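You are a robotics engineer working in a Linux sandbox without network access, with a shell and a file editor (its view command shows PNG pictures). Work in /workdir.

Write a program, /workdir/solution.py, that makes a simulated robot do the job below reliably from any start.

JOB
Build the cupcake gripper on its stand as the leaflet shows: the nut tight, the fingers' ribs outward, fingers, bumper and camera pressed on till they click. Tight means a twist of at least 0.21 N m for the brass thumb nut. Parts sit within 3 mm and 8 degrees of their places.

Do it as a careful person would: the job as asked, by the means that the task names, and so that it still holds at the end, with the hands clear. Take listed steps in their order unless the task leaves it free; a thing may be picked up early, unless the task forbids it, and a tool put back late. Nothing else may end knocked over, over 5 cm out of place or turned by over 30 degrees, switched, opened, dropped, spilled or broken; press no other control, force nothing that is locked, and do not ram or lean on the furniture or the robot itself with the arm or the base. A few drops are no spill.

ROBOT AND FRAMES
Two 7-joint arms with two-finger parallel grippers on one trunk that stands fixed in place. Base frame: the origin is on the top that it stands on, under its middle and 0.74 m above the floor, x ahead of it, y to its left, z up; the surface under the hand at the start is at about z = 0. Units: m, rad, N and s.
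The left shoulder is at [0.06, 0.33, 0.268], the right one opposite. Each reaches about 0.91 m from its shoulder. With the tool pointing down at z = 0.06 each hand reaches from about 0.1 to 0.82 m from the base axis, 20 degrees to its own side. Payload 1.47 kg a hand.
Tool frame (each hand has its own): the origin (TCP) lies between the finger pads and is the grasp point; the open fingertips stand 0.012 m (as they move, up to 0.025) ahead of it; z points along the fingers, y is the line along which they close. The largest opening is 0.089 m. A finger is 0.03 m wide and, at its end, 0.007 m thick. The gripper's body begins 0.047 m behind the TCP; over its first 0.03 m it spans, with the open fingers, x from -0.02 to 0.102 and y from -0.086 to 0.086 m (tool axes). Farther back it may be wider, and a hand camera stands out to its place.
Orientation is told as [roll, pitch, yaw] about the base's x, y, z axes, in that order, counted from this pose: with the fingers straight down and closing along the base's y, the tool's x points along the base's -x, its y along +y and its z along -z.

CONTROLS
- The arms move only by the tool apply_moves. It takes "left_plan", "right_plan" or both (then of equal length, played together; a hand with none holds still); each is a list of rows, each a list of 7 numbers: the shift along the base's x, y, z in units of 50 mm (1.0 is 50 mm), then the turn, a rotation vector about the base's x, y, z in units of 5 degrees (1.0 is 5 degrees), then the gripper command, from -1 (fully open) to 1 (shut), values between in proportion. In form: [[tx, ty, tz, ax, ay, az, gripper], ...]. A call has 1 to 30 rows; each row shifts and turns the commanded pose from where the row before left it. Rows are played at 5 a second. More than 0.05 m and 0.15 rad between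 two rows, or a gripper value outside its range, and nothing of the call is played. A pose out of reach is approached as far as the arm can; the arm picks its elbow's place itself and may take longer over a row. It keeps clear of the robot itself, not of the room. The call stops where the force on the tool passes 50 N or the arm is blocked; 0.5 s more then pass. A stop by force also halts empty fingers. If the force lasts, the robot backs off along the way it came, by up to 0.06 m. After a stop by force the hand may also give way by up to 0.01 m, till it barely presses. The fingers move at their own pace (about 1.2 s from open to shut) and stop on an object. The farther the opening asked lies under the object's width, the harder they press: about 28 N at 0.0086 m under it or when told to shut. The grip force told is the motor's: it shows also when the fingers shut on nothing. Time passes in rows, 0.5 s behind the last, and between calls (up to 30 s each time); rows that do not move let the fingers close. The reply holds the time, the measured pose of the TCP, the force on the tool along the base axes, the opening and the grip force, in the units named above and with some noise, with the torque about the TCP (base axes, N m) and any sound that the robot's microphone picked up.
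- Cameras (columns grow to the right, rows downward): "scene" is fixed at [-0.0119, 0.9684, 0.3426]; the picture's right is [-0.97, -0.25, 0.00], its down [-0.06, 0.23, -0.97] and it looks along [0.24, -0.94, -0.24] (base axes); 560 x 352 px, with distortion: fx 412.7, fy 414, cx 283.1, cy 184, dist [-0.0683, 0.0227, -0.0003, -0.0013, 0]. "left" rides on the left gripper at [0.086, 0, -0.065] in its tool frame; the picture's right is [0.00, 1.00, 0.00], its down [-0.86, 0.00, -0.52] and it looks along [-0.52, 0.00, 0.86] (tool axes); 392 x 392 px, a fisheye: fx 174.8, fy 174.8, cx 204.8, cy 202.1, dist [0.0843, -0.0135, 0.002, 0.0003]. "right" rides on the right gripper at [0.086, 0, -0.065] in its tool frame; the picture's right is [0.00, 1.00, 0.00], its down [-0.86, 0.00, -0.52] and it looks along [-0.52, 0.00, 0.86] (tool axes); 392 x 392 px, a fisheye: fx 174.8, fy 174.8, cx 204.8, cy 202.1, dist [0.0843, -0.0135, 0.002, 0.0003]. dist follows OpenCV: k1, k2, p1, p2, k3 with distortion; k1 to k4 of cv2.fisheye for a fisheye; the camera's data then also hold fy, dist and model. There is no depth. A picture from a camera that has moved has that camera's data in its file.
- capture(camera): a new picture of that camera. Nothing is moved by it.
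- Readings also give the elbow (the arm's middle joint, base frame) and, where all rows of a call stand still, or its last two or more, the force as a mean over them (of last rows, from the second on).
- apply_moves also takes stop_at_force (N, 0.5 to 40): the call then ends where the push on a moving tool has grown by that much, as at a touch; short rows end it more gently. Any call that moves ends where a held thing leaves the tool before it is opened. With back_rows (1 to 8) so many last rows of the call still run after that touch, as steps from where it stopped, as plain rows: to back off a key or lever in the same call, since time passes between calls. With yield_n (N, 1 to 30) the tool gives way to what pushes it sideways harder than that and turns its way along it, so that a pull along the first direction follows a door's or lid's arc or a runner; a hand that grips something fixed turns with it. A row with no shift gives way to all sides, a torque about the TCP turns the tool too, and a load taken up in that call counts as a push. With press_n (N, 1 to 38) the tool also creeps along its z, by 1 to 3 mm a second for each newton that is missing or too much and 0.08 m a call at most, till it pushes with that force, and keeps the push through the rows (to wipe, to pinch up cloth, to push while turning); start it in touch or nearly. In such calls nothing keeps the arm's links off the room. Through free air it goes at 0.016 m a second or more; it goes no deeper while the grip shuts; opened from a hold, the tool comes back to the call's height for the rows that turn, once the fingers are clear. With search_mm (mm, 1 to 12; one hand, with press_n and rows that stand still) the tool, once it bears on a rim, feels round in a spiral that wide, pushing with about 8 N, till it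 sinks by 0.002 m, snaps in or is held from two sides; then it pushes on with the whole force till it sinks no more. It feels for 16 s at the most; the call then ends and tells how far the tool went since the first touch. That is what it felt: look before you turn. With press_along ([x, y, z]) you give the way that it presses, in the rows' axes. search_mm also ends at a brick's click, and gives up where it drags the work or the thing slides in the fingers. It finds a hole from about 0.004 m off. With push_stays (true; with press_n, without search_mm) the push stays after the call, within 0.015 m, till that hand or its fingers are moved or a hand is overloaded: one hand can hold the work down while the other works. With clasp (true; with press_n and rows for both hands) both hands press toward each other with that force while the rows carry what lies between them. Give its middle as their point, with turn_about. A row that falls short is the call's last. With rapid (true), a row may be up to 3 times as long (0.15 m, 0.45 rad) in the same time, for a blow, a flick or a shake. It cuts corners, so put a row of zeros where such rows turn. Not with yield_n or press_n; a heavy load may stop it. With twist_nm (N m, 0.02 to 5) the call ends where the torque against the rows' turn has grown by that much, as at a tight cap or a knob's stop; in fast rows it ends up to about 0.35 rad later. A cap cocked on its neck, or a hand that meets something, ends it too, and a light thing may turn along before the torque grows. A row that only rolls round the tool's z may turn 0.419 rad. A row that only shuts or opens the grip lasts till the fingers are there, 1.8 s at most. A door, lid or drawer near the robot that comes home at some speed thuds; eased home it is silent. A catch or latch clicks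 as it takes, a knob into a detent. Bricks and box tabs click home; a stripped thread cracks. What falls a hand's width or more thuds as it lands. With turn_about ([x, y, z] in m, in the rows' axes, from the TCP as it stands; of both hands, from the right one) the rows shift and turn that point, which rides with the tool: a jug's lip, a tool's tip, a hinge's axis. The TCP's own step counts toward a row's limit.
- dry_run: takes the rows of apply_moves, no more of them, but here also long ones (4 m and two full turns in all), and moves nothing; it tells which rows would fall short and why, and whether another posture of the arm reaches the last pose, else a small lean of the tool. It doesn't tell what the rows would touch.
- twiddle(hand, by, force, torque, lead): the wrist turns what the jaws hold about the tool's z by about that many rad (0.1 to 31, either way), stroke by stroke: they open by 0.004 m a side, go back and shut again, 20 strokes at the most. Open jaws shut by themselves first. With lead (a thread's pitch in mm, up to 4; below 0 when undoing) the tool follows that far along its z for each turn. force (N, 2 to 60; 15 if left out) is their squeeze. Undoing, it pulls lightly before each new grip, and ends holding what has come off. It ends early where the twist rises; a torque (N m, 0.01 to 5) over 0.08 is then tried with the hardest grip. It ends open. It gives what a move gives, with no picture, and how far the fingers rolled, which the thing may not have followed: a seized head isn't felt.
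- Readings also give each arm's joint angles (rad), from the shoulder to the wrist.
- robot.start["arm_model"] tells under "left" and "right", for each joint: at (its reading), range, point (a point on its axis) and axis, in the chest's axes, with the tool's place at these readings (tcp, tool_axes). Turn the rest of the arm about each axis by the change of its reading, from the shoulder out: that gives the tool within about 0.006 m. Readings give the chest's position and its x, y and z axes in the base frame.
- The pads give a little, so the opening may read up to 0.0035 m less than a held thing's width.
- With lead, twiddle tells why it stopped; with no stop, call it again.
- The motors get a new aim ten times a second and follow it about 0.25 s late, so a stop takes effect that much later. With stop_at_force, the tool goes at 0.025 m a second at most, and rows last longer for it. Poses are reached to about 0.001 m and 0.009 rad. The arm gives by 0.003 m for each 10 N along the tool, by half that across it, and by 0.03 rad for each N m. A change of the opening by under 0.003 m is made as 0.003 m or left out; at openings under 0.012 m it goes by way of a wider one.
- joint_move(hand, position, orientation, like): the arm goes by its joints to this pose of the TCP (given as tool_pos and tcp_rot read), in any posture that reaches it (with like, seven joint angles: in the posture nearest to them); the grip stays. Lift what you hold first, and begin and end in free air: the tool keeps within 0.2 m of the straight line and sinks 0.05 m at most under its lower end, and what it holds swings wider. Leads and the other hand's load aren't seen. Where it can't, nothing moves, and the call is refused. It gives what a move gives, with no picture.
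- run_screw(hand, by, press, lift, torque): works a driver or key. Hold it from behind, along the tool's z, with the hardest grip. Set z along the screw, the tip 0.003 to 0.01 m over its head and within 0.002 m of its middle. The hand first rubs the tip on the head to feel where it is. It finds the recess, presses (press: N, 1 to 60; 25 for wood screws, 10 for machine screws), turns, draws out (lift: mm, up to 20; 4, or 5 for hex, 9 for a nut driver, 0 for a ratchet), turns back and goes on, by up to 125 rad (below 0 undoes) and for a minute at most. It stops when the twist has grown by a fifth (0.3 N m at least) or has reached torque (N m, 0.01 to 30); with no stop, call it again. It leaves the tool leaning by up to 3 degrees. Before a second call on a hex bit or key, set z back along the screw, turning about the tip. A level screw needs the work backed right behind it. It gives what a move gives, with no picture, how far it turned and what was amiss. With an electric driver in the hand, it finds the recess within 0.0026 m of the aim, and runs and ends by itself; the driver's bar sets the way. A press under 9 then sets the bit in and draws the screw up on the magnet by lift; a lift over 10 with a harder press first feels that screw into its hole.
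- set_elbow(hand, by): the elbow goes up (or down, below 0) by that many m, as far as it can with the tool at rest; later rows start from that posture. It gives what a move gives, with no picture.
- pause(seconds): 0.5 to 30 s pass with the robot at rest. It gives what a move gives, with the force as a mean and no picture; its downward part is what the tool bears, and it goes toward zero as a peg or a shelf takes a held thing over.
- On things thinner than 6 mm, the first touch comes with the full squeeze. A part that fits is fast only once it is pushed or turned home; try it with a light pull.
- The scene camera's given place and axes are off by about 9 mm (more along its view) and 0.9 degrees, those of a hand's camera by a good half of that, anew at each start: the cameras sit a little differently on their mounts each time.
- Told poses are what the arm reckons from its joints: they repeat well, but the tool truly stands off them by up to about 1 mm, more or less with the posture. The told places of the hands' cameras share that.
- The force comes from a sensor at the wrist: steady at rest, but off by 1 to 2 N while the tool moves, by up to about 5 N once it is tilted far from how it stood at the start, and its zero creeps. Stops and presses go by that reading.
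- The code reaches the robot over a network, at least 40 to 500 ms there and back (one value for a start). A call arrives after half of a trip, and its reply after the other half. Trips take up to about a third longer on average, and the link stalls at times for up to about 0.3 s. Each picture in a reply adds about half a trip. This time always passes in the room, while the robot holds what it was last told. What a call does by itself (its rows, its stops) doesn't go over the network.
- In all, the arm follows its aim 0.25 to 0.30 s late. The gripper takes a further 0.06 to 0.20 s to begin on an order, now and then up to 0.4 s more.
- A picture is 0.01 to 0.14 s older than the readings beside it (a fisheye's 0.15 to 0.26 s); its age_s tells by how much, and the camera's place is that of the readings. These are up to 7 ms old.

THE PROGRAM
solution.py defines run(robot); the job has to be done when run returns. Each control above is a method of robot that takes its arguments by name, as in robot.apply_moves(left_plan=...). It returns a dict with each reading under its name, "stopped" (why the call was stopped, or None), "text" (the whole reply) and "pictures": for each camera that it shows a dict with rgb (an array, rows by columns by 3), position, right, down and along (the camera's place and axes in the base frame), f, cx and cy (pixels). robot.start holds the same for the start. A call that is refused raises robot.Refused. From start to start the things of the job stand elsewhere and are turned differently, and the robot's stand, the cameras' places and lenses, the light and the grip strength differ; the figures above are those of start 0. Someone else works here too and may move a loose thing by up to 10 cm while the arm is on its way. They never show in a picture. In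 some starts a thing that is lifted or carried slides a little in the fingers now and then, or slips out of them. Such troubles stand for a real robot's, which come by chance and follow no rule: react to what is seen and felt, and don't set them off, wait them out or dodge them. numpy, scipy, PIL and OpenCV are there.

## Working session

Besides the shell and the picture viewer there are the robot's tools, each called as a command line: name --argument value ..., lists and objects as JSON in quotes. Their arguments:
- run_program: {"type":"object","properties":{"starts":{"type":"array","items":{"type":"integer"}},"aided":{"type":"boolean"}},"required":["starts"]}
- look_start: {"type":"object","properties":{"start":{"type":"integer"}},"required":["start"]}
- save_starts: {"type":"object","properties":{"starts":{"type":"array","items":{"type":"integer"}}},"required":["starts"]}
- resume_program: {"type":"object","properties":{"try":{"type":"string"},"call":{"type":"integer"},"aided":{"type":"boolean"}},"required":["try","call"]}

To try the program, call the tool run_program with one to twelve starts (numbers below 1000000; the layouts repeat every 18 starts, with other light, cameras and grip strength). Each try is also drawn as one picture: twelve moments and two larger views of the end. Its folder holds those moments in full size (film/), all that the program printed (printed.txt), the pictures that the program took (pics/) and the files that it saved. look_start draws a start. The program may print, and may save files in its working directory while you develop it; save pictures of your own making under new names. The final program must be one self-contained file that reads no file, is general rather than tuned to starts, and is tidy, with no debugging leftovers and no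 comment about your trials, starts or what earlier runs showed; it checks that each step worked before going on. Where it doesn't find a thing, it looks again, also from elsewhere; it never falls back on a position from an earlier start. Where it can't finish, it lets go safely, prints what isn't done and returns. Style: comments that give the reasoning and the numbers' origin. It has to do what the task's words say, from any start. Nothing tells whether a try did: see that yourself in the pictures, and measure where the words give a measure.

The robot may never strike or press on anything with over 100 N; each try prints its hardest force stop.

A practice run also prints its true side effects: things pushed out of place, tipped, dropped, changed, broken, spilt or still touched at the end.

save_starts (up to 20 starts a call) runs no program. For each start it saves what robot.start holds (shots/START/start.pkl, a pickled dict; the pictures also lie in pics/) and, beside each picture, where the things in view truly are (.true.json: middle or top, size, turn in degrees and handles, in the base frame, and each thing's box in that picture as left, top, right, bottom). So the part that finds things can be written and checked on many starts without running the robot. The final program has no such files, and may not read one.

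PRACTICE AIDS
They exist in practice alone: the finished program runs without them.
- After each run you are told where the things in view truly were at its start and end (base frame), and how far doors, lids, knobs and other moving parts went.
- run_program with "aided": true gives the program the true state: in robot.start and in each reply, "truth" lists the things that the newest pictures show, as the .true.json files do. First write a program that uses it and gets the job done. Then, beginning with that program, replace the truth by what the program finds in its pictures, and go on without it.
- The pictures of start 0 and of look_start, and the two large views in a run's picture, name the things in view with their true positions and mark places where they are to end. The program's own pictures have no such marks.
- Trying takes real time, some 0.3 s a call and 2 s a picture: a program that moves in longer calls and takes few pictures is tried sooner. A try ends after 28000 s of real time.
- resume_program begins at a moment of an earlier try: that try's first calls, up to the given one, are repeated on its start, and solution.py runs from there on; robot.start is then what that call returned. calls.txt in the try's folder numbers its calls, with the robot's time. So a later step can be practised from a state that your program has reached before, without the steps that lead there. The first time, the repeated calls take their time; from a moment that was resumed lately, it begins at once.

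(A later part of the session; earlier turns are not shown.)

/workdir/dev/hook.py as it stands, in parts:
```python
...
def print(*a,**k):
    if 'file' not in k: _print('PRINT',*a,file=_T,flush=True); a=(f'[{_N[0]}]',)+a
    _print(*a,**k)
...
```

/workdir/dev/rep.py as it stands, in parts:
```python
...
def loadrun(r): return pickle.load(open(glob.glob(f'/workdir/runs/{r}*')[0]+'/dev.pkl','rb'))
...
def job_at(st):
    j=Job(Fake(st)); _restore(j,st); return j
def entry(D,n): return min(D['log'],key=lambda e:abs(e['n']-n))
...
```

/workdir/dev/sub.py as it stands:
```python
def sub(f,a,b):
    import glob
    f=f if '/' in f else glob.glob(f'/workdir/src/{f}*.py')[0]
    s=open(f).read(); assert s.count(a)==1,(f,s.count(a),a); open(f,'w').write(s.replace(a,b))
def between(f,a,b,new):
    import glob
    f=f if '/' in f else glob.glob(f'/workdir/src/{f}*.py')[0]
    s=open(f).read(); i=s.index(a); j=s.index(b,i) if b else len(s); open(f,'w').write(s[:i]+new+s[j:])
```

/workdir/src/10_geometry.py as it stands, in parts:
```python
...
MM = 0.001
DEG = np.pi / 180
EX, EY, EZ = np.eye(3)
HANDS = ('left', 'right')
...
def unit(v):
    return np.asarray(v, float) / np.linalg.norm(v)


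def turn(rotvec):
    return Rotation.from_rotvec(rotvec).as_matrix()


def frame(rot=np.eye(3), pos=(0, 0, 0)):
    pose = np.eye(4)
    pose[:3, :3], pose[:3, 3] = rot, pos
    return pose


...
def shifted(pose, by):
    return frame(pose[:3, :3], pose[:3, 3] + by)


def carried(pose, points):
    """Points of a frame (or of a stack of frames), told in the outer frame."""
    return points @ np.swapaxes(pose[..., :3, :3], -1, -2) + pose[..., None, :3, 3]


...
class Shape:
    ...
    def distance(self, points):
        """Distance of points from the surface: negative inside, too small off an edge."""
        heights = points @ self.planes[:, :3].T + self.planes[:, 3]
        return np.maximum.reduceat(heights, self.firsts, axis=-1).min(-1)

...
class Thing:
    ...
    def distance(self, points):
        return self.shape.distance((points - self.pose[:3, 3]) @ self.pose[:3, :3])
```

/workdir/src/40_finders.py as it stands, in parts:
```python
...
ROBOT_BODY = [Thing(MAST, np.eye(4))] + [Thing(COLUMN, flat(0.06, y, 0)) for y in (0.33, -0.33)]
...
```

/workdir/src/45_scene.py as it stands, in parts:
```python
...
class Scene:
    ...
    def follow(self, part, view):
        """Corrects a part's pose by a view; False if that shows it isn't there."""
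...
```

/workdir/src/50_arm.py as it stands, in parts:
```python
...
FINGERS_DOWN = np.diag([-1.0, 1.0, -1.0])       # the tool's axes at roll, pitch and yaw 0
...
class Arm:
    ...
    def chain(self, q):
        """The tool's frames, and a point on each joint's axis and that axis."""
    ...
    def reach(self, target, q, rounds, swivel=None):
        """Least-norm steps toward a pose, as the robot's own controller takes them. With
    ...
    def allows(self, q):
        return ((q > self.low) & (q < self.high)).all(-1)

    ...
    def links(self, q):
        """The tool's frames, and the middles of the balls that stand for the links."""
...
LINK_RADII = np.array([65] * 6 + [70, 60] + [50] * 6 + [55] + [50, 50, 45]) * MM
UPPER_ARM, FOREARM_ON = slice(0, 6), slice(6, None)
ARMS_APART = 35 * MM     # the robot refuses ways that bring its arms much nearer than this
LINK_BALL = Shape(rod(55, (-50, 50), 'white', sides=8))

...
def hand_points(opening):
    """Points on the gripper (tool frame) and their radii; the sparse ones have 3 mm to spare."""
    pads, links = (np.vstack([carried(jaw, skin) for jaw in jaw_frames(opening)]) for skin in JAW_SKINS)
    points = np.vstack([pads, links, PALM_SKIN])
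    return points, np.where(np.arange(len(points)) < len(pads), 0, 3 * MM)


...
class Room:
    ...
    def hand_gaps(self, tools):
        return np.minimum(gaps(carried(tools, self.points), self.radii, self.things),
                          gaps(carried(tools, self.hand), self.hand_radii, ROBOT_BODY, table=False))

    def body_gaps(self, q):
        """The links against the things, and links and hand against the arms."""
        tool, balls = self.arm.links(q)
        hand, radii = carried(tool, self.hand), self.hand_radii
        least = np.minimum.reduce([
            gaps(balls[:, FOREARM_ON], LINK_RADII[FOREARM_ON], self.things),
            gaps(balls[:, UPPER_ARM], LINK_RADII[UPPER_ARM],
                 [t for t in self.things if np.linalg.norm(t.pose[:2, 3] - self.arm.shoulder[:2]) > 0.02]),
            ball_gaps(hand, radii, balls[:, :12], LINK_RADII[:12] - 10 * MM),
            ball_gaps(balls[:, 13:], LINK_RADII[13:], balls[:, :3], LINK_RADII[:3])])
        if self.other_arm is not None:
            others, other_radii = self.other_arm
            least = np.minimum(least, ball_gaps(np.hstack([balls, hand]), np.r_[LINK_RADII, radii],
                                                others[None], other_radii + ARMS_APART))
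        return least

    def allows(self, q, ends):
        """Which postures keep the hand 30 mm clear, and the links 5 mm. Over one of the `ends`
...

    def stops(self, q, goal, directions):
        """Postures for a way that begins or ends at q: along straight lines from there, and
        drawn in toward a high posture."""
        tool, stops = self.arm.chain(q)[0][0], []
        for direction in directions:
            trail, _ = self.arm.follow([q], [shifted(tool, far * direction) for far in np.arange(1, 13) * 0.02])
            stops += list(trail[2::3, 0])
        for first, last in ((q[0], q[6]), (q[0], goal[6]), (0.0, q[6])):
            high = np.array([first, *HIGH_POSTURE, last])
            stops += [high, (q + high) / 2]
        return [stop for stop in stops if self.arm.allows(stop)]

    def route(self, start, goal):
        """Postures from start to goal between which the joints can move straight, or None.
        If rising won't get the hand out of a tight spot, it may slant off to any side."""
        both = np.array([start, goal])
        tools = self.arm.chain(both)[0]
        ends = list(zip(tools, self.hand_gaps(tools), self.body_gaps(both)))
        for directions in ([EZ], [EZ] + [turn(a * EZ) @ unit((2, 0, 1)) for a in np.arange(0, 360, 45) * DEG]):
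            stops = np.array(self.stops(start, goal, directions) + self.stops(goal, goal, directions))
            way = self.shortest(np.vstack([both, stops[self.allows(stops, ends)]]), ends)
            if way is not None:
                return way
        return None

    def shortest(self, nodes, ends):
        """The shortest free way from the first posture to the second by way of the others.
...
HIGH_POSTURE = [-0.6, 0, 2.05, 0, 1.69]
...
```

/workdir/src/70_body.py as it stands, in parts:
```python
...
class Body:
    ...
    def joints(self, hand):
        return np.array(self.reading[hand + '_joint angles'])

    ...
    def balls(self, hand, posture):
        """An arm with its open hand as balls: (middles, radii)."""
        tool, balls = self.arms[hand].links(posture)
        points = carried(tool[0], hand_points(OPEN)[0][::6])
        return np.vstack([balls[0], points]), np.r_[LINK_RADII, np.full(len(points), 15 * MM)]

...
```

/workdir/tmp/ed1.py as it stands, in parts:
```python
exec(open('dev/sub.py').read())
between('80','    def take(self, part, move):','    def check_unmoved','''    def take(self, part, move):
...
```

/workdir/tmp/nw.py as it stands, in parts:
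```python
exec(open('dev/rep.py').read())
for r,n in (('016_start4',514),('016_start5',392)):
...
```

```bash
cd /workdir; grep -h "out of reach\|REFUSED" runs/01[3-6]*/trace.txt | sed 's/ F \[[^]]*\]//; s/Tz [-0-9.]*//' | cut -c1-330; grep -c "out of reach\|REFUSED" runs/01[3-6]*/trace.txt
```

```text
558 joint_move REFUSED it found no way there; nothing moved {'hand': 'right', 'position': [0.3580910132871609, -0.17223975837408223, 0.13574320462489087], 'like': [-0.6688721500559762, 0.6091155002028347, 0.8267663672480111, 2.0179922475745324, 0.28787012624718333, 1.5994173665079865, -2.4725149401262505], 'orientation': [1.5321
137 joint_move REFUSED it found no way there; nothing moved {'hand': 'left', 'position': [0.112753223331446, 0.1947781280571364, 0.10092610945983915], 'like': [0.12979045262092423, -0.6069923625646734, 0.7247764510003524, 2.8724302767359724, -2.6012088393497197, -0.8253092179405735, -0.02181172832250661], 'orientation': [-2.3048
142 joint_move REFUSED it found no way there; nothing moved {'hand': 'right', 'position': [0.12474474427413823, 0.19160265815089939, 0.0938030057424871], 'like': [1.4156994235651443, 0.33318281079793743, -0.0228440443549928, 2.0362426784715892, 0.2621548027230854, 0.7516573024553936, -1.543718468388843], 'orientation': [7.779332
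157 joint_move REFUSED it found no way there; nothing moved {'hand': 'left', 'position': [0.342392776140195, -0.054345080232249196, 0.26785294147952726], 'like': [1.31049420793239, -0.39690514091623924, -0.36071126337793535, 2.609328708852862, 0.6560968285070261, 0.1813270528606047, 1.4926458293384015], 'orientation': [0.5829067
158 joint_move REFUSED it found no way there; nothing moved {'hand': 'left', 'position': [0.34312242711362934, -0.09799957587932916, 0.30803770712427947], 'like': [1.4394127465599085, -0.33635059023005354, -0.4565353205396526, 2.439746143411027, 1.0689332701560015, 0.28126777184607893, 1.0693203568679233], 'orientation': [0.6953
159 joint_move REFUSED it found no way there; nothing moved {'hand': 'left', 'position': [0.36918336779380717, -0.07433841795105883, 0.2593855816684668], 'like': [1.1850845421392273, -0.20899169127624134, -0.34653434726616333, 2.39160972684515, 0.8987138852088745, 0.4771343147547576, 0.9873890688283212], 'orientation': [0.588023
160 joint_move REFUSED it found no way there; nothing moved {'hand': 'left', 'position': [0.3822385448556606, -0.04643115564662971, 0.25397363071500867], 'like': [1.155139381247637, -0.26160096659915094, -0.3525840289852725, 2.4671670547720925, 0.9837352193181211, 0.40451682616367185, 1.157793830333019], 'orientation': [0.492585
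161 joint_move REFUSED it found no way there; nothing moved {'hand': 'left', 'position': [0.32764607327214806, -0.10516178884020806, 0.30685276608934603], 'like': [1.4724735183648523, -0.344179049704349, -0.45358427687813063, 2.4508727971633166, 1.0119843652201719, 0.27153597057552087, 0.9472225425731614], 'orientation': [0.7789
162 joint_move REFUSED it found no way there; nothing moved {'hand': 'left', 'position': [0.4347221585767122, 0.002698188540517274, 0.22233652039682605], 'like': [1.0061905590753555, -0.17732162148176916, -0.3427876852301084, 2.444017577529899, 0.8281934929683279, 0.4120932699921684, 0.8406232688535302], 'orientation': [0.593667
163 joint_move REFUSED it found no way there; nothing moved {'hand': 'left', 'position': [0.44710067473353166, 0.028473676537479467, 0.2198630323715396], 'like': [0.9608160465413137, -0.20256144414311522, -0.34537727980125815, 2.483109863261474, 0.9236864599037095, 0.3754608204450108, 0.9922154655856891], 'orientation': [0.54157
164 joint_move REFUSED it found no way there; nothing moved {'hand': 'left', 'position': [0.4171499195585671, -0.012844362125003603, 0.22031783113578124], 'like': [1.05626013972997, -0.18128456155793093, -0.3406176653660446, 2.4502205994500796, 0.7336909709984422, 0.40636101167383093, 0.6878758494017285], 'orientation': [0.61604
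165 joint_move REFUSED it found no way there; nothing moved {'hand': 'left', 'position': [0.41952299618751326, 0.021873999106191352, 0.24002799664856422], 'like': [1.241258954532467, -0.3581611363669246, -0.4607108439948867, 2.604507333389585, 1.2110842715167796, 0.08936184302592348, 1.2848137357050164], 'orientation': [0.393408
166 joint_move REFUSED it found no way there; nothing moved {'hand': 'left', 'position': [0.4298601157362433, -0.06401557394410985, 0.32679897670187974], 'like': [1.2676495329386248, -0.2596787820489233, -0.4562934303583662, 2.335665355128079, 1.0702014677488592, 0.30856655508584, 1.0729943992278834], 'orientation': [0.728264561
167 joint_move REFUSED it found no way there; nothing moved {'hand': 'left', 'position': [0.4436895935255754, -0.03436525113642894, 0.2981930496408783], 'like': [1.2401130865216974, -0.2598810048508951, -0.45812354806583155, 2.3979869500652335, 1.1295855196423346, 0.23138427085420216, 1.1922639435410152], 'orientation': [0.58997
168 joint_move REFUSED it found no way there; nothing moved {'hand': 'left', 'position': [0.44778077643047604, -0.007637325937774123, 0.2856907297613522], 'like': [1.2236106782031082, -0.29729152813187354, -0.46227896479879915, 2.4579509629585576, 1.1862164873388645, 0.17341713584481028, 1.3098123998300963], 'orientation': [0.44
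169 joint_move REFUSED it found no way there; nothing moved {'hand': 'left', 'position': [0.416639489870997, -0.07220928791605546, 0.3245219444601297], 'like': [1.2984010084446314, -0.26811275298328296, -0.45465988922591427, 2.349100265332819, 1.0117291471610055, 0.29692421913721206, 0.9431478692853514], 'orientation': [0.807187
170 joint_move REFUSED it found no way there; nothing moved {'hand': 'left', 'position': [0.28475687745477213, -0.21072248449332093, 0.268505578084955], 'like': [1.5409515784693557, 0.004889729515475949, -0.35165919835058046, 2.204133424306414, 1.0827023855550522, 0.2664762508022785, 1.459107433165407], 'orientation': [0.4009221
171 joint_move REFUSED it found no way there; nothing moved {'hand': 'left', 'position': [0.2649705274780632, -0.250257420468355, 0.28657225916575096], 'like': [1.5277414710200587, 0.08492547262426409, -0.34509990147554487, 2.05265474351026, 1.0084572919553159, 0.42989115633410874, 1.2810822865252924], 'orientation': [0.53194917
172 joint_move REFUSED it found no way there; nothing moved {'hand': 'left', 'position': [0.2966977128155748, -0.1696924283862245, 0.25504839494740955], 'like': [1.6135644562227918, -0.06917475488367852, -0.3538760420877813, 2.3828570223498002, 1.0040517958511477, -0.043704867882823295, 2.05094665902915], 'orientation': [0.09874
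173 joint_move REFUSED it found no way there; nothing moved {'hand': 'left', 'position': [0.2875991031116589, -0.22186710429417023, 0.33712004093056736], 'like': [1.6470878437976224, -0.0695569746967385, -0.45608155474435097, 2.148389247584958, 1.1484191879473784, 0.27621089684593453, 1.2585453515691865], 'orientation': [0.64138
174 joint_move REFUSED it found no way there; nothing moved {'hand': 'left', 'position': [0.38577092066113977, -0.1867079849202486, 0.28415986890068756], 'like': [1.3764113147940311, 0.06080966495181728, -0.3516160151214229, 2.1200260595257134, 1.0766300142248502, 0.25036199313024826, 1.5639472216185761], 'orientation': [0.37771
175 joint_move REFUSED it found no way there; nothing moved {'hand': 'left', 'position': [0.3228992392772993, -0.19461116300588022, 0.33127921897958945], 'like': [1.6127897291770743, -0.10417495564112816, -0.45326241160142133, 2.224701257997806, 0.8978383064696118, 0.15136841138110257, 0.6265453729303975], 'orientation': [0.9265
176 joint_move REFUSED it found no way there; nothing moved {'hand': 'left', 'position': [0.3401307400779266, -0.16214811462602147, 0.31865031395256593], 'like': [1.5950821139778986, -0.1591141036940789, -0.44829371163540865, 2.3323765130691623, 0.8641196693272272, 0.030257427132885706, 0.49591685523505835], 'orientation': [0.93
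177 joint_move REFUSED it found no way there; nothing moved {'hand': 'left', 'position': [0.42650166179400706, 0.008611488339467996, 0.2522997030981221], 'like': [1.2147019874503702, -0.3314424848457027, -0.4557450061243258, 2.5604678086812585, 1.0474749776236048, 0.1557806133628391, 1.0294003611461664], 'orientation': [0.657871
178 joint_move REFUSED it found no way there; nothing moved {'hand': 'left', 'position': [0.4365044286678978, 0.026262522458796386, 0.24888947156831487], 'like': [1.180096188922414, -0.3379591141162642, -0.45733657304967, 2.5701992943099246, 1.1104427668045607, 0.14697329148887017, 1.128182192915075], 'orientation': [0.570077637
179 joint_move REFUSED it found no way there; nothing moved {'hand': 'left', 'position': [0.44077918200724664, 0.04945898940896103, 0.24091141137737443], 'like': [1.1524823894936753, -0.3628096888411847, -0.4593273519129718, 2.6063946275279517, 1.1749865008089215, 0.11305308554390114, 1.2263906002582734], 'orientation': [0.45609
180 joint_move REFUSED it found no way there; nothing moved {'hand': 'left', 'position': [0.4139048390589985, -0.0004593029605673843, 0.2514813894762119], 'like': [1.247914252864535, -0.3443956020189176, -0.4540533612869484, 2.5797216713716584, 0.9841944688492772, 0.13823353993077475, 0.9308366305617031], 'orientation': [0.72330
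181 joint_move REFUSED it found no way there; nothing moved {'hand': 'left', 'position': [0.47641016659580576, 0.08598257903000116, 0.35732770413548326], 'like': [1.0873173809009924, -0.5782499999999999, -0.513, 2.5375, 1.19025, 0.17124999999999996, 1.569], 'orientation': [0.0055146904091376014, -1.1316793234836227, -0.970010722
182 joint_move REFUSED it found no way there; nothing moved {'hand': 'left', 'position': [0.47641016659580576, 0.08598257903000116, 0.35732770413548326], 'like': [1.0873173809009924, -0.5782499999999999, -0.513, 2.5375, 1.19025, 0.17124999999999996, 1.569], 'orientation': [0.0055146904091376014, -1.1316793234836227, -0.970010722
183 joint_move REFUSED it found no way there; nothing moved {'hand': 'left', 'position': [0.47641016659580576, 0.08598257903000116, 0.35732770413548326], 'like': [1.0873173809009924, -0.5782499999999999, -0.513, 2.5375, 1.19025, 0.17124999999999996, 1.569], 'orientation': [0.0055146904091376014, -1.1316793234836227, -0.970010722
184 joint_move REFUSED it found no way there; nothing moved {'hand': 'left', 'position': [0.47641016659580576, 0.08598257903000116, 0.35732770413548326], 'like': [1.0873173809009924, -0.5782499999999999, -0.513, 2.5375, 1.19025, 0.17124999999999996, 1.569], 'orientation': [0.0055146904091376014, -1.1316793234836227, -0.970010722
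185 joint_move REFUSED it found no way there; nothing moved {'hand': 'left', 'position': [0.47641016659580576, 0.08598257903000116, 0.35732770413548326], 'like': [1.0873173809009924, -0.5782499999999999, -0.513, 2.5375, 1.19025, 0.17124999999999996, 1.569], 'orientation': [0.0055146904091376014, -1.1316793234836227, -0.970010722
186 joint_move REFUSED it found no way there; nothing moved {'hand': 'left', 'position': [0.47641016659580576, 0.08598257903000116, 0.35732770413548326], 'like': [1.0873173809009924, -0.5782499999999999, -0.513, 2.5375, 1.19025, 0.17124999999999996, 1.569], 'orientation': [0.0055146904091376014, -1.1316793234836227, -0.970010722
187 joint_move REFUSED it found no way there; nothing moved {'hand': 'left', 'position': [0.47641016659580576, 0.08598257903000116, 0.35732770413548326], 'like': [1.0873173809009924, -0.5782499999999999, -0.513, 2.5375, 1.19025, 0.17124999999999996, 1.569], 'orientation': [0.0055146904091376014, -1.1316793234836227, -0.970010722
188 joint_move REFUSED it found no way there; nothing moved {'hand': 'left', 'position': [0.47641016659580576, 0.08598257903000116, 0.35732770413548326], 'like': [1.0873173809009924, -0.5782499999999999, -0.513, 2.5375, 1.19025, 0.17124999999999996, 1.569], 'orientation': [0.0055146904091376014, -1.1316793234836227, -0.970010722
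189 joint_move REFUSED it found no way there; nothing moved {'hand': 'left', 'position': [0.39369769118918696, -0.017885399903977334, 0.3900032471421789], 'like': [1.238, -0.5806666666666667, -0.45600000000000007, 2.4833333333333334, 1.0579999999999998, 0.3399999999999999, 0.49186849635435825], 'orientation': [1.1116230155994051
190 joint_move REFUSED it found no way there; nothing moved {'hand': 'left', 'position': [0.47641016659580576, 0.08598257903000116, 0.35732770413548326], 'like': [1.0873173809009924, -0.5782499999999999, -0.513, 2.5375, 1.19025, 0.17124999999999996, 1.569], 'orientation': [0.0055146904091376014, -1.1316793234836227, -0.970010722
191 joint_move REFUSED it found no way there; nothing moved {'hand': 'left', 'position': [0.47641016659580576, 0.08598257903000116, 0.35732770413548326], 'like': [1.0873173809009924, -0.5782499999999999, -0.513, 2.5375, 1.19025, 0.17124999999999996, 1.569], 'orientation': [0.0055146904091376014, -1.1316793234836227, -0.970010722
192 joint_move REFUSED it found no way there; nothing moved {'hand': 'left', 'position': [0.47641016659580576, 0.08598257903000116, 0.35732770413548326], 'like': [1.0873173809009924, -0.5782499999999999, -0.513, 2.5375, 1.19025, 0.17124999999999996, 1.569], 'orientation': [0.0055146904091376014, -1.1316793234836227, -0.970010722
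193 joint_move REFUSED it found no way there; nothing moved {'hand': 'left', 'position': [0.47641016659580576, 0.08598257903000116, 0.35732770413548326], 'like': [1.0873173809009924, -0.5782499999999999, -0.513, 2.5375, 1.19025, 0.17124999999999996, 1.569], 'orientation': [0.0055146904091376014, -1.1316793234836227, -0.970010722
194 joint_move REFUSED it found no way there; nothing moved {'hand': 'left', 'position': [0.47641016659580576, 0.08598257903000116, 0.35732770413548326], 'like': [1.0873173809009924, -0.5782499999999999, -0.513, 2.5375, 1.19025, 0.17124999999999996, 1.569], 'orientation': [0.0055146904091376014, -1.1316793234836227, -0.970010722
195 joint_move REFUSED it found no way there; nothing moved {'hand': 'left', 'position': [0.47641016659580576, 0.08598257903000116, 0.35732770413548326], 'like': [1.0873173809009924, -0.5782499999999999, -0.513, 2.5375, 1.19025, 0.17124999999999996, 1.569], 'orientation': [0.0055146904091376014, -1.1316793234836227, -0.970010722
196 joint_move REFUSED it found no way there; nothing moved {'hand': 'left', 'position': [0.47641016659580576, 0.08598257903000116, 0.35732770413548326], 'like': [1.0873173809009924, -0.5782499999999999, -0.513, 2.5375, 1.19025, 0.17124999999999996, 1.569], 'orientation': [0.0055146904091376014, -1.1316793234836227, -0.970010722
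197 joint_move REFUSED it found no way there; nothing moved {'hand': 'left', 'position': [0.47641016659580576, 0.08598257903000116, 0.35732770413548326], 'like': [1.0873173809009924, -0.5782499999999999, -0.513, 2.5375, 1.19025, 0.17124999999999996, 1.569], 'orientation': [0.0055146904091376014, -1.1316793234836227, -0.970010722
198 joint_move REFUSED it found no way there; nothing moved {'hand': 'left', 'position': [0.47641016659580576, 0.08598257903000116, 0.35732770413548326], 'like': [1.0873173809009924, -0.5782499999999999, -0.513, 2.5375, 1.19025, 0.17124999999999996, 1.569], 'orientation': [0.0055146904091376014, -1.1316793234836227, -0.970010722
199 joint_move REFUSED it found no way there; nothing moved {'hand': 'left', 'position': [0.47641016659580576, 0.08598257903000116, 0.35732770413548326], 'like': [1.0873173809009924, -0.5782499999999999, -0.513, 2.5375, 1.19025, 0.17124999999999996, 1.569], 'orientation': [0.0055146904091376014, -1.1316793234836227, -0.970010722
< truncated lines 47-70 >
...3234836227, -0.970010722
224 joint_move REFUSED it found no way there; nothing moved {'hand': 'left', 'position': [0.47641016659580576, 0.08598257903000116, 0.35732770413548326], 'like': [1.0873173809009924, -0.5782499999999999, -0.513, 2.5375, 1.19025, 0.17124999999999996, 1.569], 'orientation': [0.0055146904091376014, -1.1316793234836227, -0.970010722
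225 joint_move REFUSED it found no way there; nothing moved {'hand': 'left', 'position': [0.47641016659580576, 0.08598257903000116, 0.35732770413548326], 'like': [1.0873173809009924, -0.5782499999999999, -0.513, 2.5375, 1.19025, 0.17124999999999996, 1.569], 'orientation': [0.0055146904091376014, -1.1316793234836227, -0.970010722
226 joint_move REFUSED it found no way there; nothing moved {'hand': 'left', 'position': [0.47641016659580576, 0.08598257903000116, 0.35732770413548326], 'like': [1.0873173809009924, -0.5782499999999999, -0.513, 2.5375, 1.19025, 0.17124999999999996, 1.569], 'orientation': [0.0055146904091376014, -1.1316793234836227, -0.970010722
227 joint_move REFUSED it found no way there; nothing moved {'hand': 'left', 'position': [0.47641016659580576, 0.08598257903000116, 0.35732770413548326], 'like': [1.0873173809009924, -0.5782499999999999, -0.513, 2.5375, 1.19025, 0.17124999999999996, 1.569], 'orientation': [0.0055146904091376014, -1.1316793234836227, -0.970010722
228 joint_move REFUSED it found no way there; nothing moved {'hand': 'left', 'position': [0.47641016659580576, 0.08598257903000116, 0.35732770413548326], 'like': [1.0873173809009924, -0.5782499999999999, -0.513, 2.5375, 1.19025, 0.17124999999999996, 1.569], 'orientation': [0.0055146904091376014, -1.1316793234836227, -0.970010722
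229 joint_move REFUSED it found no way there; nothing moved {'hand': 'left', 'position': [0.47641016659580576, 0.08598257903000116, 0.35732770413548326], 'like': [1.0873173809009924, -0.5782499999999999, -0.513, 2.5375, 1.19025, 0.17124999999999996, 1.569], 'orientation': [0.0055146904091376014, -1.1316793234836227, -0.970010722
230 joint_move REFUSED it found no way there; nothing moved {'hand': 'left', 'position': [0.47641016659580576, 0.08598257903000116, 0.35732770413548326], 'like': [1.0873173809009924, -0.5782499999999999, -0.513, 2.5375, 1.19025, 0.17124999999999996, 1.569], 'orientation': [0.0055146904091376014, -1.1316793234836227, -0.970010722
231 joint_move REFUSED it found no way there; nothing moved {'hand': 'left', 'position': [0.47641016659580576, 0.08598257903000116, 0.35732770413548326], 'like': [1.0873173809009924, -0.5782499999999999, -0.513, 2.5375, 1.19025, 0.17124999999999996, 1.569], 'orientation': [0.0055146904091376014, -1.1316793234836227, -0.970010722
232 joint_move REFUSED it found no way there; nothing moved {'hand': 'left', 'position': [0.47641016659580576, 0.08598257903000116, 0.35732770413548326], 'like': [1.0873173809009924, -0.5782499999999999, -0.513, 2.5375, 1.19025, 0.17124999999999996, 1.569], 'orientation': [0.0055146904091376014, -1.1316793234836227, -0.970010722
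233 joint_move REFUSED it found no way there; nothing moved {'hand': 'left', 'position': [0.47641016659580576, 0.08598257903000116, 0.35732770413548326], 'like': [1.0873173809009924, -0.5782499999999999, -0.513, 2.5375, 1.19025, 0.17124999999999996, 1.569], 'orientation': [0.0055146904091376014, -1.1316793234836227, -0.970010722
234 joint_move REFUSED it found no way there; nothing moved {'hand': 'left', 'position': [0.47641016659580576, 0.08598257903000116, 0.35732770413548326], 'like': [1.0873173809009924, -0.5782499999999999, -0.513, 2.5375, 1.19025, 0.17124999999999996, 1.569], 'orientation': [0.0055146904091376014, -1.1316793234836227, -0.970010722
235 joint_move REFUSED it found no way there; nothing moved {'hand': 'left', 'position': [0.47641016659580576, 0.08598257903000116, 0.35732770413548326], 'like': [1.0873173809009924, -0.5782499999999999, -0.513, 2.5375, 1.19025, 0.17124999999999996, 1.569], 'orientation': [0.0055146904091376014, -1.1316793234836227, -0.970010722
236 joint_move REFUSED it found no way there; nothing moved {'hand': 'left', 'position': [0.47641016659580576, 0.08598257903000116, 0.35732770413548326], 'like': [1.0873173809009924, -0.5782499999999999, -0.513, 2.5375, 1.19025, 0.17124999999999996, 1.569], 'orientation': [0.0055146904091376014, -1.1316793234836227, -0.970010722
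237 joint_move REFUSED it found no way there; nothing moved {'hand': 'left', 'position': [0.47641016659580576, 0.08598257903000116, 0.35732770413548326], 'like': [1.0873173809009924, -0.5782499999999999, -0.513, 2.5375, 1.19025, 0.17124999999999996, 1.569], 'orientation': [0.0055146904091376014, -1.1316793234836227, -0.970010722
238 joint_move REFUSED it found no way there; nothing moved {'hand': 'left', 'position': [0.47641016659580576, 0.08598257903000116, 0.35732770413548326], 'like': [1.0873173809009924, -0.5782499999999999, -0.513, 2.5375, 1.19025, 0.17124999999999996, 1.569], 'orientation': [0.0055146904091376014, -1.1316793234836227, -0.970010722
239 joint_move REFUSED it found no way there; nothing moved {'hand': 'left', 'position': [0.4012021823320401, 0.07491187617454138, 0.387465476856353], 'like': [1.061747261784731, -0.8265020361827835, -0.5264669208042784, 2.6447920257379933, 0.984631780645021, 0.42049637974380344, 1.0887534233669798], 'orientation': [0.9489969536
240 joint_move REFUSED it found no way there; nothing moved {'hand': 'left', 'position': [0.4246721666044824, 0.06766176046458543, 0.3445230215958798], 'like': [1.1471347217083214, -0.7113697850894669, -0.5129768190784104, 2.6559381167700327, 1.1902367378949341, 0.18633424211841726, 1.7165297569839442], 'orientation': [-0.435752
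241 joint_move REFUSED it found no way there; nothing moved {'hand': 'left', 'position': [0.4305451434558731, 0.10172275497966993, 0.3741962891369317], 'like': [0.999750703044651, -0.7815210623144232, -0.535299093937567, 2.637538738717019, 0.9817534602812731, 0.3818601306397342, 0.49813047521300624], 'orientation': [1.1499320299
242 joint_move REFUSED it found no way there; nothing moved {'hand': 'left', 'position': [0.4607743135232724, 0.06571515015140574, 0.3193248500938801], 'like': [1.1156025687034867, -0.5189162605860536, -0.5129976896337581, 2.5603988521277286, 1.1934940622022092, 0.19845521577899777, 1.2923142746915275], 'orientation': [0.4244435
243 joint_move REFUSED it found no way there; nothing moved {'hand': 'left', 'position': [0.4642574378922561, 0.07116003852799267, 0.3195559889801735], 'like': [1.1018646984076774, -0.5195760363430455, -0.5130018236773497, 2.560710417553947, 1.1875305049554037, 0.19881840221377528, 1.0821590374193595], 'orientation': [0.67628939
244 joint_move REFUSED it found no way there; nothing moved {'hand': 'left', 'position': [0.46135600484719524, 0.06267178193164741, 0.31766366027850534], 'like': [1.1243547739466082, -0.5067937428563085, -0.5129984684281688, 2.554485699644143, 1.1972489205602195, 0.19207167017609134, 1.4972719826770569], 'orientation': [0.102045
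245 joint_move REFUSED it found no way there; nothing moved {'hand': 'left', 'position': [0.18558160020041584, -0.10655917473598718, 0.3975488388409446], 'like': [1.6540014318647573, -0.6925758696945956, -0.4131752913570516, 2.561298153622877, 1.100877471129223, 0.3710029353074121, 1.1446729207859756], 'orientation': [0.86683093
246 joint_move REFUSED it found no way there; nothing moved {'hand': 'left', 'position': [0.19742779913882663, -0.10452426319039297, 0.3930914251728293], 'like': [1.638835467112364, -0.6849874483612309, -0.42177345376397235, 2.5622414259041237, 1.091305634584393, 0.3637021273460613, 0.5795314026189385], 'orientation': [1.1323898
247 joint_move REFUSED it found no way there; nothing moved {'hand': 'left', 'position': [0.1866907865571543, -0.10750395557388423, 0.3986301719324026], 'like': [1.6448687003287155, -0.6867853095957368, -0.40264104938279127, 2.557504380318445, 1.1104279511629587, 0.36717722407984027, 1.402354283337514], 'orientation': [0.5180943
248 joint_move REFUSED it found no way there; nothing moved {'hand': 'left', 'position': [0.5060582707981705, -0.01885268504217863, 0.3930511979744234], 'like': [1.1386731132267647, -0.2560332709248563, -0.45600000816366015, 2.219948240781123, 1.0579998680619114, 0.2792885268721184, 0.9466430753191865], 'orientation': [0.9491799
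249 joint_move REFUSED it found no way there; nothing moved {'hand': 'left', 'position': [0.5026562596711577, -0.024964547308398047, 0.3940264037982805], 'like': [1.1503740652565595, -0.25267065169793507, -0.4559999952384285, 2.215059428082003, 1.0580002346081452, 0.2808148352374438, 1.2201436587508547], 'orientation': [0.804104
250 joint_move REFUSED it found no way there; nothing moved {'hand': 'left', 'position': [0.505393340788119, -0.0352646971680499, 0.4018264991861449], 'like': [1.1573416528463278, -0.22725884941527763, -0.4559999936432487, 2.1772824187865276, 1.0580020539327282, 0.2931800170047652, 1.4889126732487439], 'orientation': [0.56608601
251 joint_move REFUSED it found no way there; nothing moved {'hand': 'left', 'position': [0.45726757839133864, 0.06314672386561364, 0.31804901878375763], 'like': [1.1543732523656869, -0.5219593184855857, -0.45601576826498047, 2.6113192119877744, 1.0504984346597772, 0.008514781031109198, 1.2288061925126201], 'orientation': [0.741
252 joint_move REFUSED it found no way there; nothing moved {'hand': 'left', 'position': [0.4612466849153359, 0.07118034960021051, 0.31682076937320236], 'like': [1.13633698820616, -0.5243294123972059, -0.4559887047468497, 2.614106543490208, 1.06240051087185, 0.008022214933758931, 0.9415440800312348], 'orientation': [0.8943678079
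253 joint_move REFUSED it found no way there; nothing moved {'hand': 'left', 'position': [0.4589908551518419, 0.056008316422903215, 0.322320223426351], 'like': [1.1648907821792802, -0.5054842369636096, -0.45600761527401246, 2.5913416568163616, 1.0437634206534225, 0.012326490395482448, 1.5052187360272835], 'orientation': [0.49169
147 joint_move REFUSED it found no way there; nothing moved {'hand': 'right', 'position': [0.16522515535933702, 0.2076272030993597, 0.10092610945616792], 'like': [1.376236603070655, 0.4086966904302778, -1.606665661228642e-05, 1.8842879765241438, 4.2450280225939465e-06, 0.8483096701376635, 2.531519767565632], 'orientation': [-7.3
437 joint_move REFUSED it found no way there; nothing moved {'hand': 'left', 'position': [0.3204408674078547, -0.14057291716638182, 0.1399958847557007], 'like': [1.4135368089393292, 0.37170608330551186, 0.015467004737319764, 2.119747620432522, -1.4054365533763284, 1.1476576999177195, 2.4237235484645314], 'orientation': [1.314282
144 joint_move REFUSED it found no way there; nothing moved right [0.165 0.208 0.101] [ 1.38  0.41 -0.    1.88  0.    0.85  2.52]
146 apply r stop_a=15 n=11 d=[-57.3, 38.9, -36.7] g=0.11 p [170.8, 205.2, 103.9] r [-0.1, 0.1, 118.2]  w 40.0 0.0 right hand out of reach, approached as far as the arm can: row 10 (row 10: the arm would meet the other arm; short by 0.008 m and 0.07 rad)
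149 apply r stop_a=5 n=5 d=[-5.5, 2.9, -51.0] g=0.02 p [168.0, 206.1, 78.5] r [-0.1, 0.0, 115.6]  w 44.0 0.0 right hand out of reach, approached as far as the arm can: row 3 (row 3: the arm would meet the other arm; short by 0.013 m and 0.017 rad)
150 apply r stop_a=5 n=3 d=[-2.7, 1.9, -25.6] g=0.02 p [167.9, 206.1, 78.8] r [-0.1, 0.0, 115.6]  w 44.0 0.1 right hand out of reach, approached as far as the arm can: row 1 (row 1: the arm would meet the other arm; short by 0.013 m and 0.017 rad)
151 apply r stop_a=5 n=3 d=[-2.6, 1.9, -25.9] g=0.02 p [167.9, 206.1, 78.7] r [-0.1, 0.0, 115.6]  w 44.0 0.0 right hand out of reach, approached as far as the arm can: row 1 (row 1: the arm would meet the other arm; short by 0.013 m and 0.017 rad)
155 apply r n=4 d=[-1.2, 0.9, 42.7] g=0.02 p [166.5, 207.1, 58.2] r [0.1, -0.1, 114.2]  w 44.0 0.0 right hand out of reach, approached as far as the arm can: row 1 (row 1: the arm would meet the other arm; short by 0.014 m and 0.017 rad)
199 joint_move REFUSED it found no way there; nothing moved left [ 0.229 -0.235  0.145] [ 1.28  0.48 -0.    1.65  0.    1.02  0.23]
211 joint_move REFUSED it found no way there; nothing moved left [ 0.231 -0.235  0.204] [ 1.24  0.43  0.04  1.54 -0.02  1.17  0.24]
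212 apply l stop_a=15 n=14 d=[1.1, 0.1, 119.6] g=1.0 p [231.6, -238.6, 141.0] r [0.0, 0.0, 120.0]  w 54.8 25.0 left hand out of reach, approached as far as the arm can: row 6 (row 6: the arm would meet the other arm; short by 0.008 m and 0.0 rad)
513 apply l n=5 d=[-47.4, 27.4, 24.5] g=0.1 p [213.7, -262.7, 31.0] r [-1.1, 65.8, 148.8]  w 40.0 0.1 left hand out of reach, approached as far as the arm can: row 1 (row 1: the arm would meet the robot's body; short by 0.005 m and 0.0 rad)
306 apply l n=6 d=[-0.5, 0.6, 61.1] g=1.0 p [176.5, -250.4, 37.8] r [0.2, -10.4, -179.9]  w 29.5 28.0 left hand out of reach, approached as far as the arm can: row 1 (row 1: the arm would meet the other arm; short by 0.003 m and 0.0 rad)
678 joint_move REFUSED it found no way there; nothing moved left [ 0.228 -0.16   0.245] [ 1.24  0.36  0.08  1.5  -0.17  1.53 -0.48]
679 apply l stop_a=15 n=14 d=[0.5, -0.6, 120.1] g=0.1 p [229.0, -163.4, 186.5] r [-0.2, -16.4, 74.8]  w 40.3 0.2 left hand out of reach, approached as far as the arm can: row 6 (row 6: the arm would meet the other arm; short by 0.005 m and 0.0 rad)
129 joint_move REFUSED it found no way there; nothing moved right [0.78  0.037 0.101] [ 0.48  1.08 -0.03  0.92  0.1   0.66  0.99]
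130 joint_move REFUSED it found no way there; nothing moved right [0.688 0.119 0.08 ] [ 0.68  0.99  0.    1.12 -0.5   0.67 -0.23]
370 joint_move REFUSED it found no way there; nothing moved right [ 0.363 -0.018  0.076] [ 1.53  1.06 -0.68  1.37 -0.09  1.82  2.43]
203 joint_move REFUSED it found no way there; nothing moved left [-0.091  0.331  0.212] [ 2.36 -1.5   0.47  2.88  0.48  1.73  1.7 ]
458 joint_move REFUSED it found no way there; nothing moved left [ 0.25  -0.309  0.088] [ 1.28  0.83 -0.    1.23 -0.    1.08  0.23]
576 joint_move REFUSED it found no way there; nothing moved right [ 0.262 -0.162  0.136] [-0.43  0.51  0.84  2.13  0.14  1.7  -2.64]
292 apply l n=5 d=[0.3, -0.7, 59.2] g=1.0 p [184.4, -200.8, 81.5] r [-0.1, -0.2, 150.4]  w 18.0 27.5 left hand out of reach, approached as far as the arm can: row 4 (row 4: the arm would meet the other arm; short by 0.006 m and 0.0 rad)
runs/013_start0/trace.txt:0
runs/014_start0/trace.txt:0
runs/015_start0/trace.txt:1
runs/015_start1/trace.txt:99
runs/015_start2/trace.txt:1
runs/015_start3/trace.txt:1
runs/016_start1/trace.txt:0
runs/016_start2/trace.txt:6
runs/016_start4/trace.txt:4
runs/016_start5/trace.txt:1
runs/016_start6/trace.txt:2
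runs/016_start7/trace.txt:3
runs/016_start8/trace.txt:3
runs/016_start9/trace.txt:1
```

```bash
cd /workdir; export OMP_NUM_THREADS=1; cat > tmp/meet.py <<'E'
exec(open('dev/rep.py').read())
import re
for f in sorted(glob.glob('runs/01[6-9]*/trace.txt')+glob.glob('runs/0[2-9]*/trace.txt')):
    L=open(f).read().split('\n'); D=None; lastq={}
    for l in L:
        m=re.match(r'(\d+) joint (.) .*q=(\[.*?\]) p',l)
        if m: lastq[m[2]]=eval(m[3])
        m=re.match(r'(\d+) apply (.) .* p (\[.*?\]) r (\[.*?\]) .* w ([0-9.]+) .*would meet (.*?);',l)
        if not m: continue
        D=D or pickle.load(open(f.replace('trace.txt','dev.pkl'),'rb'))
        n=int(m[1]); e=entry(D,n); j=job_at(e['state']); hand='left' if m[2]=='l' else 'right'; oth=HANDS[1-HANDS.index(hand)]
        T=frame(Rotation.from_euler('xyz',np.radians(eval(m[4]))).as_matrix()@FINGERS_DOWN,np.array(eval(m[3]))/1000)
        arm=j.body.arms[hand]; q,ok=arm.reach(T,[lastq[m[2]]],20)
        tool,balls=arm.links(q); H=carried(tool[0],hand_points(float(m[5])/1000)[0])
        ob,orad=j.body.balls(oth,j.body.joints(oth))
        d=np.linalg.norm(balls[0][:,None]-ob,axis=2)-LINK_RADII[:,None]-orad; a,b=np.unravel_index(d.argmin(),d.shape)
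        dh=np.linalg.norm(H[:,None]-ob,axis=2)-orad
        col=[(round(1000*(t.distance(balls[0,6:])-LINK_RADII[6:]).min()),6+int((t.distance(balls[0,6:])-LINK_RADII[6:]).argmin()),round(1000*t.distance(H).min())) for t in ROBOT_BODY]
        print(f[5:15],n,hand,m[6],'| link',a,b,round(d.min()*1000),(balls[0,a]*1000).round(),(ob[b]*1000).round(),'hand',round(dh.min()*1000),'body',col,j.body.joints(oth).round(1))
E
python3 tmp/meet.py
```

```text
016_start2 146 right the other arm | link 15 2 51 [170. 205. 351.] [ 55. 320. 385.] hand 51 body [(97, 6, 119), (69, 15, 60), (118, 6, 386)] [-1.2 -0.1 -0.1  1.6 -0.   1.7 -0.6]
016_start2 149 right the other arm | link 15 1 47 [168. 206. 326.] [ 58. 325. 326.] hand 60 body [(94, 6, 113), (67, 15, 57), (111, 6, 384)] [-1.2 -0.1 -0.1  1.6 -0.   1.7 -0.6]
016_start2 150 right the other arm | link 15 1 47 [168. 206. 326.] [ 58. 325. 326.] hand 60 body [(94, 6, 113), (67, 15, 57), (111, 6, 384)] [-1.2 -0.1 -0.1  1.6 -0.   1.7 -0.6]
016_start2 151 right the other arm | link 15 1 47 [168. 206. 326.] [ 58. 325. 326.] hand 60 body [(94, 6, 113), (67, 15, 57), (111, 6, 384)] [-1.2 -0.1 -0.1  1.6 -0.   1.7 -0.6]
016_start2 155 right the other arm | link 15 1 47 [167. 207. 305.] [ 58. 325. 326.] hand 64 body [(91, 6, 110), (66, 16, 56), (104, 6, 383)] [-1.2 -0.1 -0.1  1.6 -0.   1.7 -0.6]
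016_start4 212 left the other arm | link 15 2 79 [ 232. -239.  388.] [  55. -319.  385.] hand 76 body [(103, 6, 148), (101, 6, 469), (97, 15, 74)] [-1.1 -0.1 -0.1  1.6 -0.   1.7 -2.5]
016_start4 513 left the robot's body | link 14 0 103 [  63. -122.  187.] [  60. -330.  268.] hand 102 body [(29, 13, 114), (131, 6, 415), (37, 17, 26)] [-1.1 -0.1 -0.1  1.6 -0.   1.7 -0.1]
016_start5 306 left the other arm | link 16 0 61 [ 212. -250.  233.] [  60. -330.  268.] hand 69 body [(99, 6, 154), (107, 6, 471), (73, 17, 51)] [-1.2 -0.1  0.   1.6  0.   1.7 -0.7]
016_start6 679 left the other arm | link 15 3 63 [ 210. -230.  423.] [  54. -314.  443.] hand 63 body [(106, 6, 117), (117, 6, 419), (84, 15, 77)] [-1.2 -0.1 -0.   1.6 -0.   1.7  0. ]
016_start9 292 left the other arm | link 15 1 62 [ 185. -202.  328.] [  57. -324.  326.] hand 70 body [(94, 6, 109), (112, 6, 424), (80, 15, 76)] [-1.2 -0.1 -0.1  1.6 -0.   1.7 -0.1]
```

```bash
cd /workdir; export OMP_NUM_THREADS=1; cat dev/plantest.py; cat > tmp/e.py <<'E'
exec(open('dev/sub.py').read())
sub('50','''ARMS_APART = 35 * MM     # the robot refuses ways that bring its arms much nearer than this
''','''# The robot's guard keeps one arm this far from the other's links; the shoulder's housing is bulky.
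ARMS_APART = np.array([80] * 4 + [35] * 14) * MM
''')
sub('50','''others[None], other_radii + ARMS_APART))''','''others[None], other_radii))''')
sub('70','''        """An arm with its open hand as balls: (middles, radii)."""''','''        """An arm with its open hand as balls that the other must keep out of: (middles, radii)."""''')
sub('70','''np.r_[LINK_RADII, np.full(len(points), 15 * MM)]''','''np.r_[LINK_RADII + ARMS_APART, np.full(len(points), 50 * MM)]''')
sub('50','''    def route(self, start, goal):
        """Postures from start to goal between which the joints can move straight, or None.
        If rising won't get the hand out of a tight spot, it may slant off to any side."""
        both = np.array([start, goal])
        tools = self.arm.chain(both)[0]
        ends = list(zip(tools, self.hand_gaps(tools), self.body_gaps(both)))
        for directions in ([EZ], [EZ] + [turn(a * EZ) @ unit((2, 0, 1)) for a in np.arange(0, 360, 45) * DEG]):
            stops = np.array(self.stops(start, goal, directions) + self.stops(goal, goal, directions))
            way = self.shortest(np.vstack([both, stops[self.allows(stops, ends)]]), ends)
            if way is not None:
                return way
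        return None
''','''    def wriggle(self, q, ends):
        """Postures that lead out of a tight spot: each is the roomiest and highest of 80 random small steps."""
        trail, chance = [q], np.random.default_rng(0)
        high = np.array([0, *HIGH_POSTURE, q[6]])
        for _ in range(45):
            trials = trail[-1] + chance.normal(0, 0.035, (80, 7)) * (1, 1, 1, 1, 2, 2, 2)
            trials = trials[self.arm.allows(trials) & self.allows(trials, ends)]
            if len(trials):
                room = self.hand_gaps(self.arm.chain(trials)[0]) + self.body_gaps(trials)
                trail.append(trials[np.argmax(room - 0.1 * np.linalg.norm(trials - high, axis=1))])
        return trail[1:]

    def route(self, start, goal):
        """Postures from start to goal between which the joints can move straight, or None."""
        both = np.array([start, goal])
        tools = self.arm.chain(both)[0]
        ends = list(zip(tools, self.hand_gaps(tools), self.body_gaps(both)))
        stops = np.array(self.stops(start, goal) + self.stops(goal, goal))
        nodes = np.vstack([both, stops[self.allows(stops, ends)]])
        way = self.shortest(nodes, ends)
        if way is None:
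            way = self.shortest(np.array([*nodes, *self.wriggle(start, ends), *self.wriggle(goal, ends)]), ends)
        return way
''')
sub('50','''    def stops(self, q, goal, directions):
        """Postures for a way that begins or ends at q: along straight lines from there, and
        drawn in toward a high posture."""
        tool, stops = self.arm.chain(q)[0][0], []
        for direction in directions:
            trail, _ = self.arm.follow([q], [shifted(tool, far * direction) for far in np.arange(1, 13) * 0.02])
            stops += list(trail[2::3, 0])
''','''    def stops(self, q, goal):
        """Postures for a way that begins or ends at q: straight above it, and drawn in toward a high posture."""
        tool = self.arm.chain(q)[0][0]
        trail, _ = self.arm.follow([q], [shifted(tool, far * EZ) for far in np.arange(1, 13) * 0.02])
        stops = list(trail[2::3, 0])
''')
E
python3 tmp/e.py; cat > tmp/nw2.py <<'E'
exec(open('dev/rep.py').read())
for r,n in (('016_start4',514),('016_start5',392)):
    D=loadrun(r); j=job_at(D['states'][n]); hand='left'
    q=j.body.joints(hand); arm=j.body.arms[hand]; room=j.room(hand)
    goal=np.r_[j.rest[hand][:6],q[6]]
    both=np.array([q,goal]); tools=arm.chain(both)[0]; ends=list(zip(tools,room.hand_gaps(tools),room.body_gaps(both)))
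    t=time.time(); tr=np.array(room.wriggle(q,ends)); print(time.time()-t,len(tr))
    T=arm.chain(tr)[0]
    for k in range(0,len(tr),5): print(tr[k].round(1),(T[k,:3,3]*1000).round(),(room.hand_gaps(T[k:k+1])*1000).round(),(room.body_gaps(tr[k:k+1])*1000).round())
    t=time.time(); w=room.route(q,goal); print(time.time()-t,None if w is None else w.round(2))
E
python3 tmp/nw2.py
```

```text
exec(open('dev/load.py').read())
import time
from maps import things
STANDS={6:(0.29,-0.08,0),7:(0.56,-0.037,-90),8:(0.34,0.07,0),9:(0.29,-0.02,45),10:(0.56,-0.037,-90),11:(0.262,0.007,45)}
def world(n):
    T=things(n); b=[t for t in T if 'board' in t['name']]; lf=[t for t in T if 'leaf' in t['name']][0]
    if b: a=(b[0]['yaw']+90)*DEG; S=np.array(b[0]['centre'])-turn(a*EZ)@[-0.09,0.235,0]
    else: a=STANDS[n][2]*DEG; S=np.array([*STANDS[n][:2],0])
    stand=Thing(STAND,flat(S[0],S[1],a-135*DEG)); board=Thing(BOARD,flat(S[0],S[1],a)@flat(-0.09,0.235,np.pi/2))
    leaf=Thing(LEAFLET,flat(*lf['centre'][:2],(lf['yaw']+90)*DEG)@frame(pos=(-0.0965,0,0)))
    return stand,board,leaf,[Part(*truepose(t),0) for t in T if 'leaf' not in t['name'] and 'board' not in t['name']]
class Fake:
    def __init__(s,st): s.start=st
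def setup(n):
    j=Job(Fake(pickle.load(open(f'shots/{n}/start.pkl','rb')))); s=j.scene
    s.stand,s.board,s.leaflet,s.parts=world(n)
    L=carried(inverse(s.stand.pose@flat(0,0,135*DEG)),CELLS.reshape(-1,3)).reshape(CELLS.shape)
    s.bare=(L[...,0]<0.4)&(abs(L[...,1])<0.55)&(L[...,0]>-0.5)
    return j
def desc(m,k,t):
    lean=np.arccos(-m.take.tool[2,2].clip(-1,1))/DEG
    return f"{m.take.hand[0]}{'' if m.final else 'p%d'%k.pinches.index(m.pinch)}{'/%d'%lean if lean>3 else ''}{'(c%.1f)'%m.take.cost if m.take.cost>1.5 else ''}{'(C%.1f)'%m.leave.cost if m.leave.cost>1.5 else ''}{'(t%.0f)'%t if t>6 else ''}{'' if m.final else ','}"
def simulate(n,stop_on_fail=False):
    j=setup(n); s=j.scene; line=f'{n}:'; t0=time.process_time()
    for step in STEPS:
        k=step.kind; passed=[]
        while True:
            C=[p for p in s.of_kind(k,False) if p not in passed]
            if not C: break
            P=min(C,key=lambda p:np.linalg.norm(p.middle-s.stand.pose[:3,3])); line+=' '+k.name[:3]+'['
            for it in range(4):
                t=time.process_time(); m=j.planner(P).next_move(P,step,j.seats(step))
                if m is None:
                    line+=f'FAIL@{P.middle.round(3)}(t{time.process_time()-t:.0f})'; passed.append(P)
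                    if stop_on_fail: return j,P,step
                    break
                line+=desc(m,k,time.process_time()-t); P.pose=m.goal
                if m.final: P.pose=shifted(m.goal,(step.seat-step.depth)*EZ); P.fitted=True; passed=[]; break
            else: line+='LOOP'; passed.append(P)
            line+=']'
    print(line,round(time.process_time()-t0),flush=True)
if __name__=='__main__':
  for n in map(int,sys.argv[1:]): simulate(n)
3.668982744216919 39
[ 1.   0.8  0.7  2.  -2.1  1.4  2.3] [ 205. -257.   42.] [10.] [7.]
[ 1.   0.7  0.7  2.  -1.7  1.6  2.5] [ 202. -183.   64.] [38.] [12.]
[ 1.   0.7  0.8  2.  -1.4  1.7  2.6] [ 201. -122.   85.] [35.] [14.]
[ 1.   0.6  0.8  2.1 -1.4  1.6  2.6] [ 201. -122.  100.] [37.] [10.]
[ 0.9  0.4  0.8  2.2 -1.3  1.4  2.7] [ 215. -129.  122.] [40.] [6.]
[ 0.8  0.2  0.8  2.2 -1.   1.3  2.7] [203. -95. 157.] [40.] [15.]
[ 0.8  0.1  0.7  2.3 -0.7  1.4  2.6] [240.  27. 163.] [40.] [40.]
[ 0.6 -0.   0.5  2.2 -0.2  1.5  2.5] [254. 107. 182.] [40.] [40.]
9.361385345458984 None
4.44285249710083 45
[ 1.5  0.8  0.   1.8 -1.4  1.3  2.5] [ 312. -206.   70.] [31.] [-25.]
[ 1.5  0.7  0.2  1.9 -1.3  1.7  2.5] [ 265. -112.  110.] [32.] [1.]
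[ 1.4  0.6  0.3  2.  -1.2  1.6  2.7] [ 200. -115.   98.] [40.] [1.]
[ 1.4  0.4  0.4  2.1 -1.3  1.7  2.8] [239. -97. 174.] [40.] [1.]
[ 1.1  0.3  0.4  2.2 -0.7  1.9  2.7] [251. 112. 164.] [40.] [40.]
[ 0.9  0.1  0.3  2.1 -0.3  1.9  2.6] [207. 138. 228.] [40.] [40.]
[ 0.6 -0.1  0.2  2.  -0.1  1.8  2.4] [293. 141. 271.] [40.] [40.]
[ 0.2 -0.3  0.   2.1  0.   1.7  2.5] [351. 253. 295.] [40.] [40.]
[ 0.  -0.5  0.1  2.  -0.   1.7  2.5] [349. 311. 399.] [40.] [40.]
10.379480123519897 [[ 1.45  0.78  0.05  1.75 -1.4   1.21  2.47]
 [ 1.53  0.72  0.16  1.83 -1.3   1.55  2.49]
 [ 1.34  0.37  0.36  2.09 -1.12  1.66  2.67]
 [-1.22 -0.1   0.    1.6   0.    1.7   2.47]]
```

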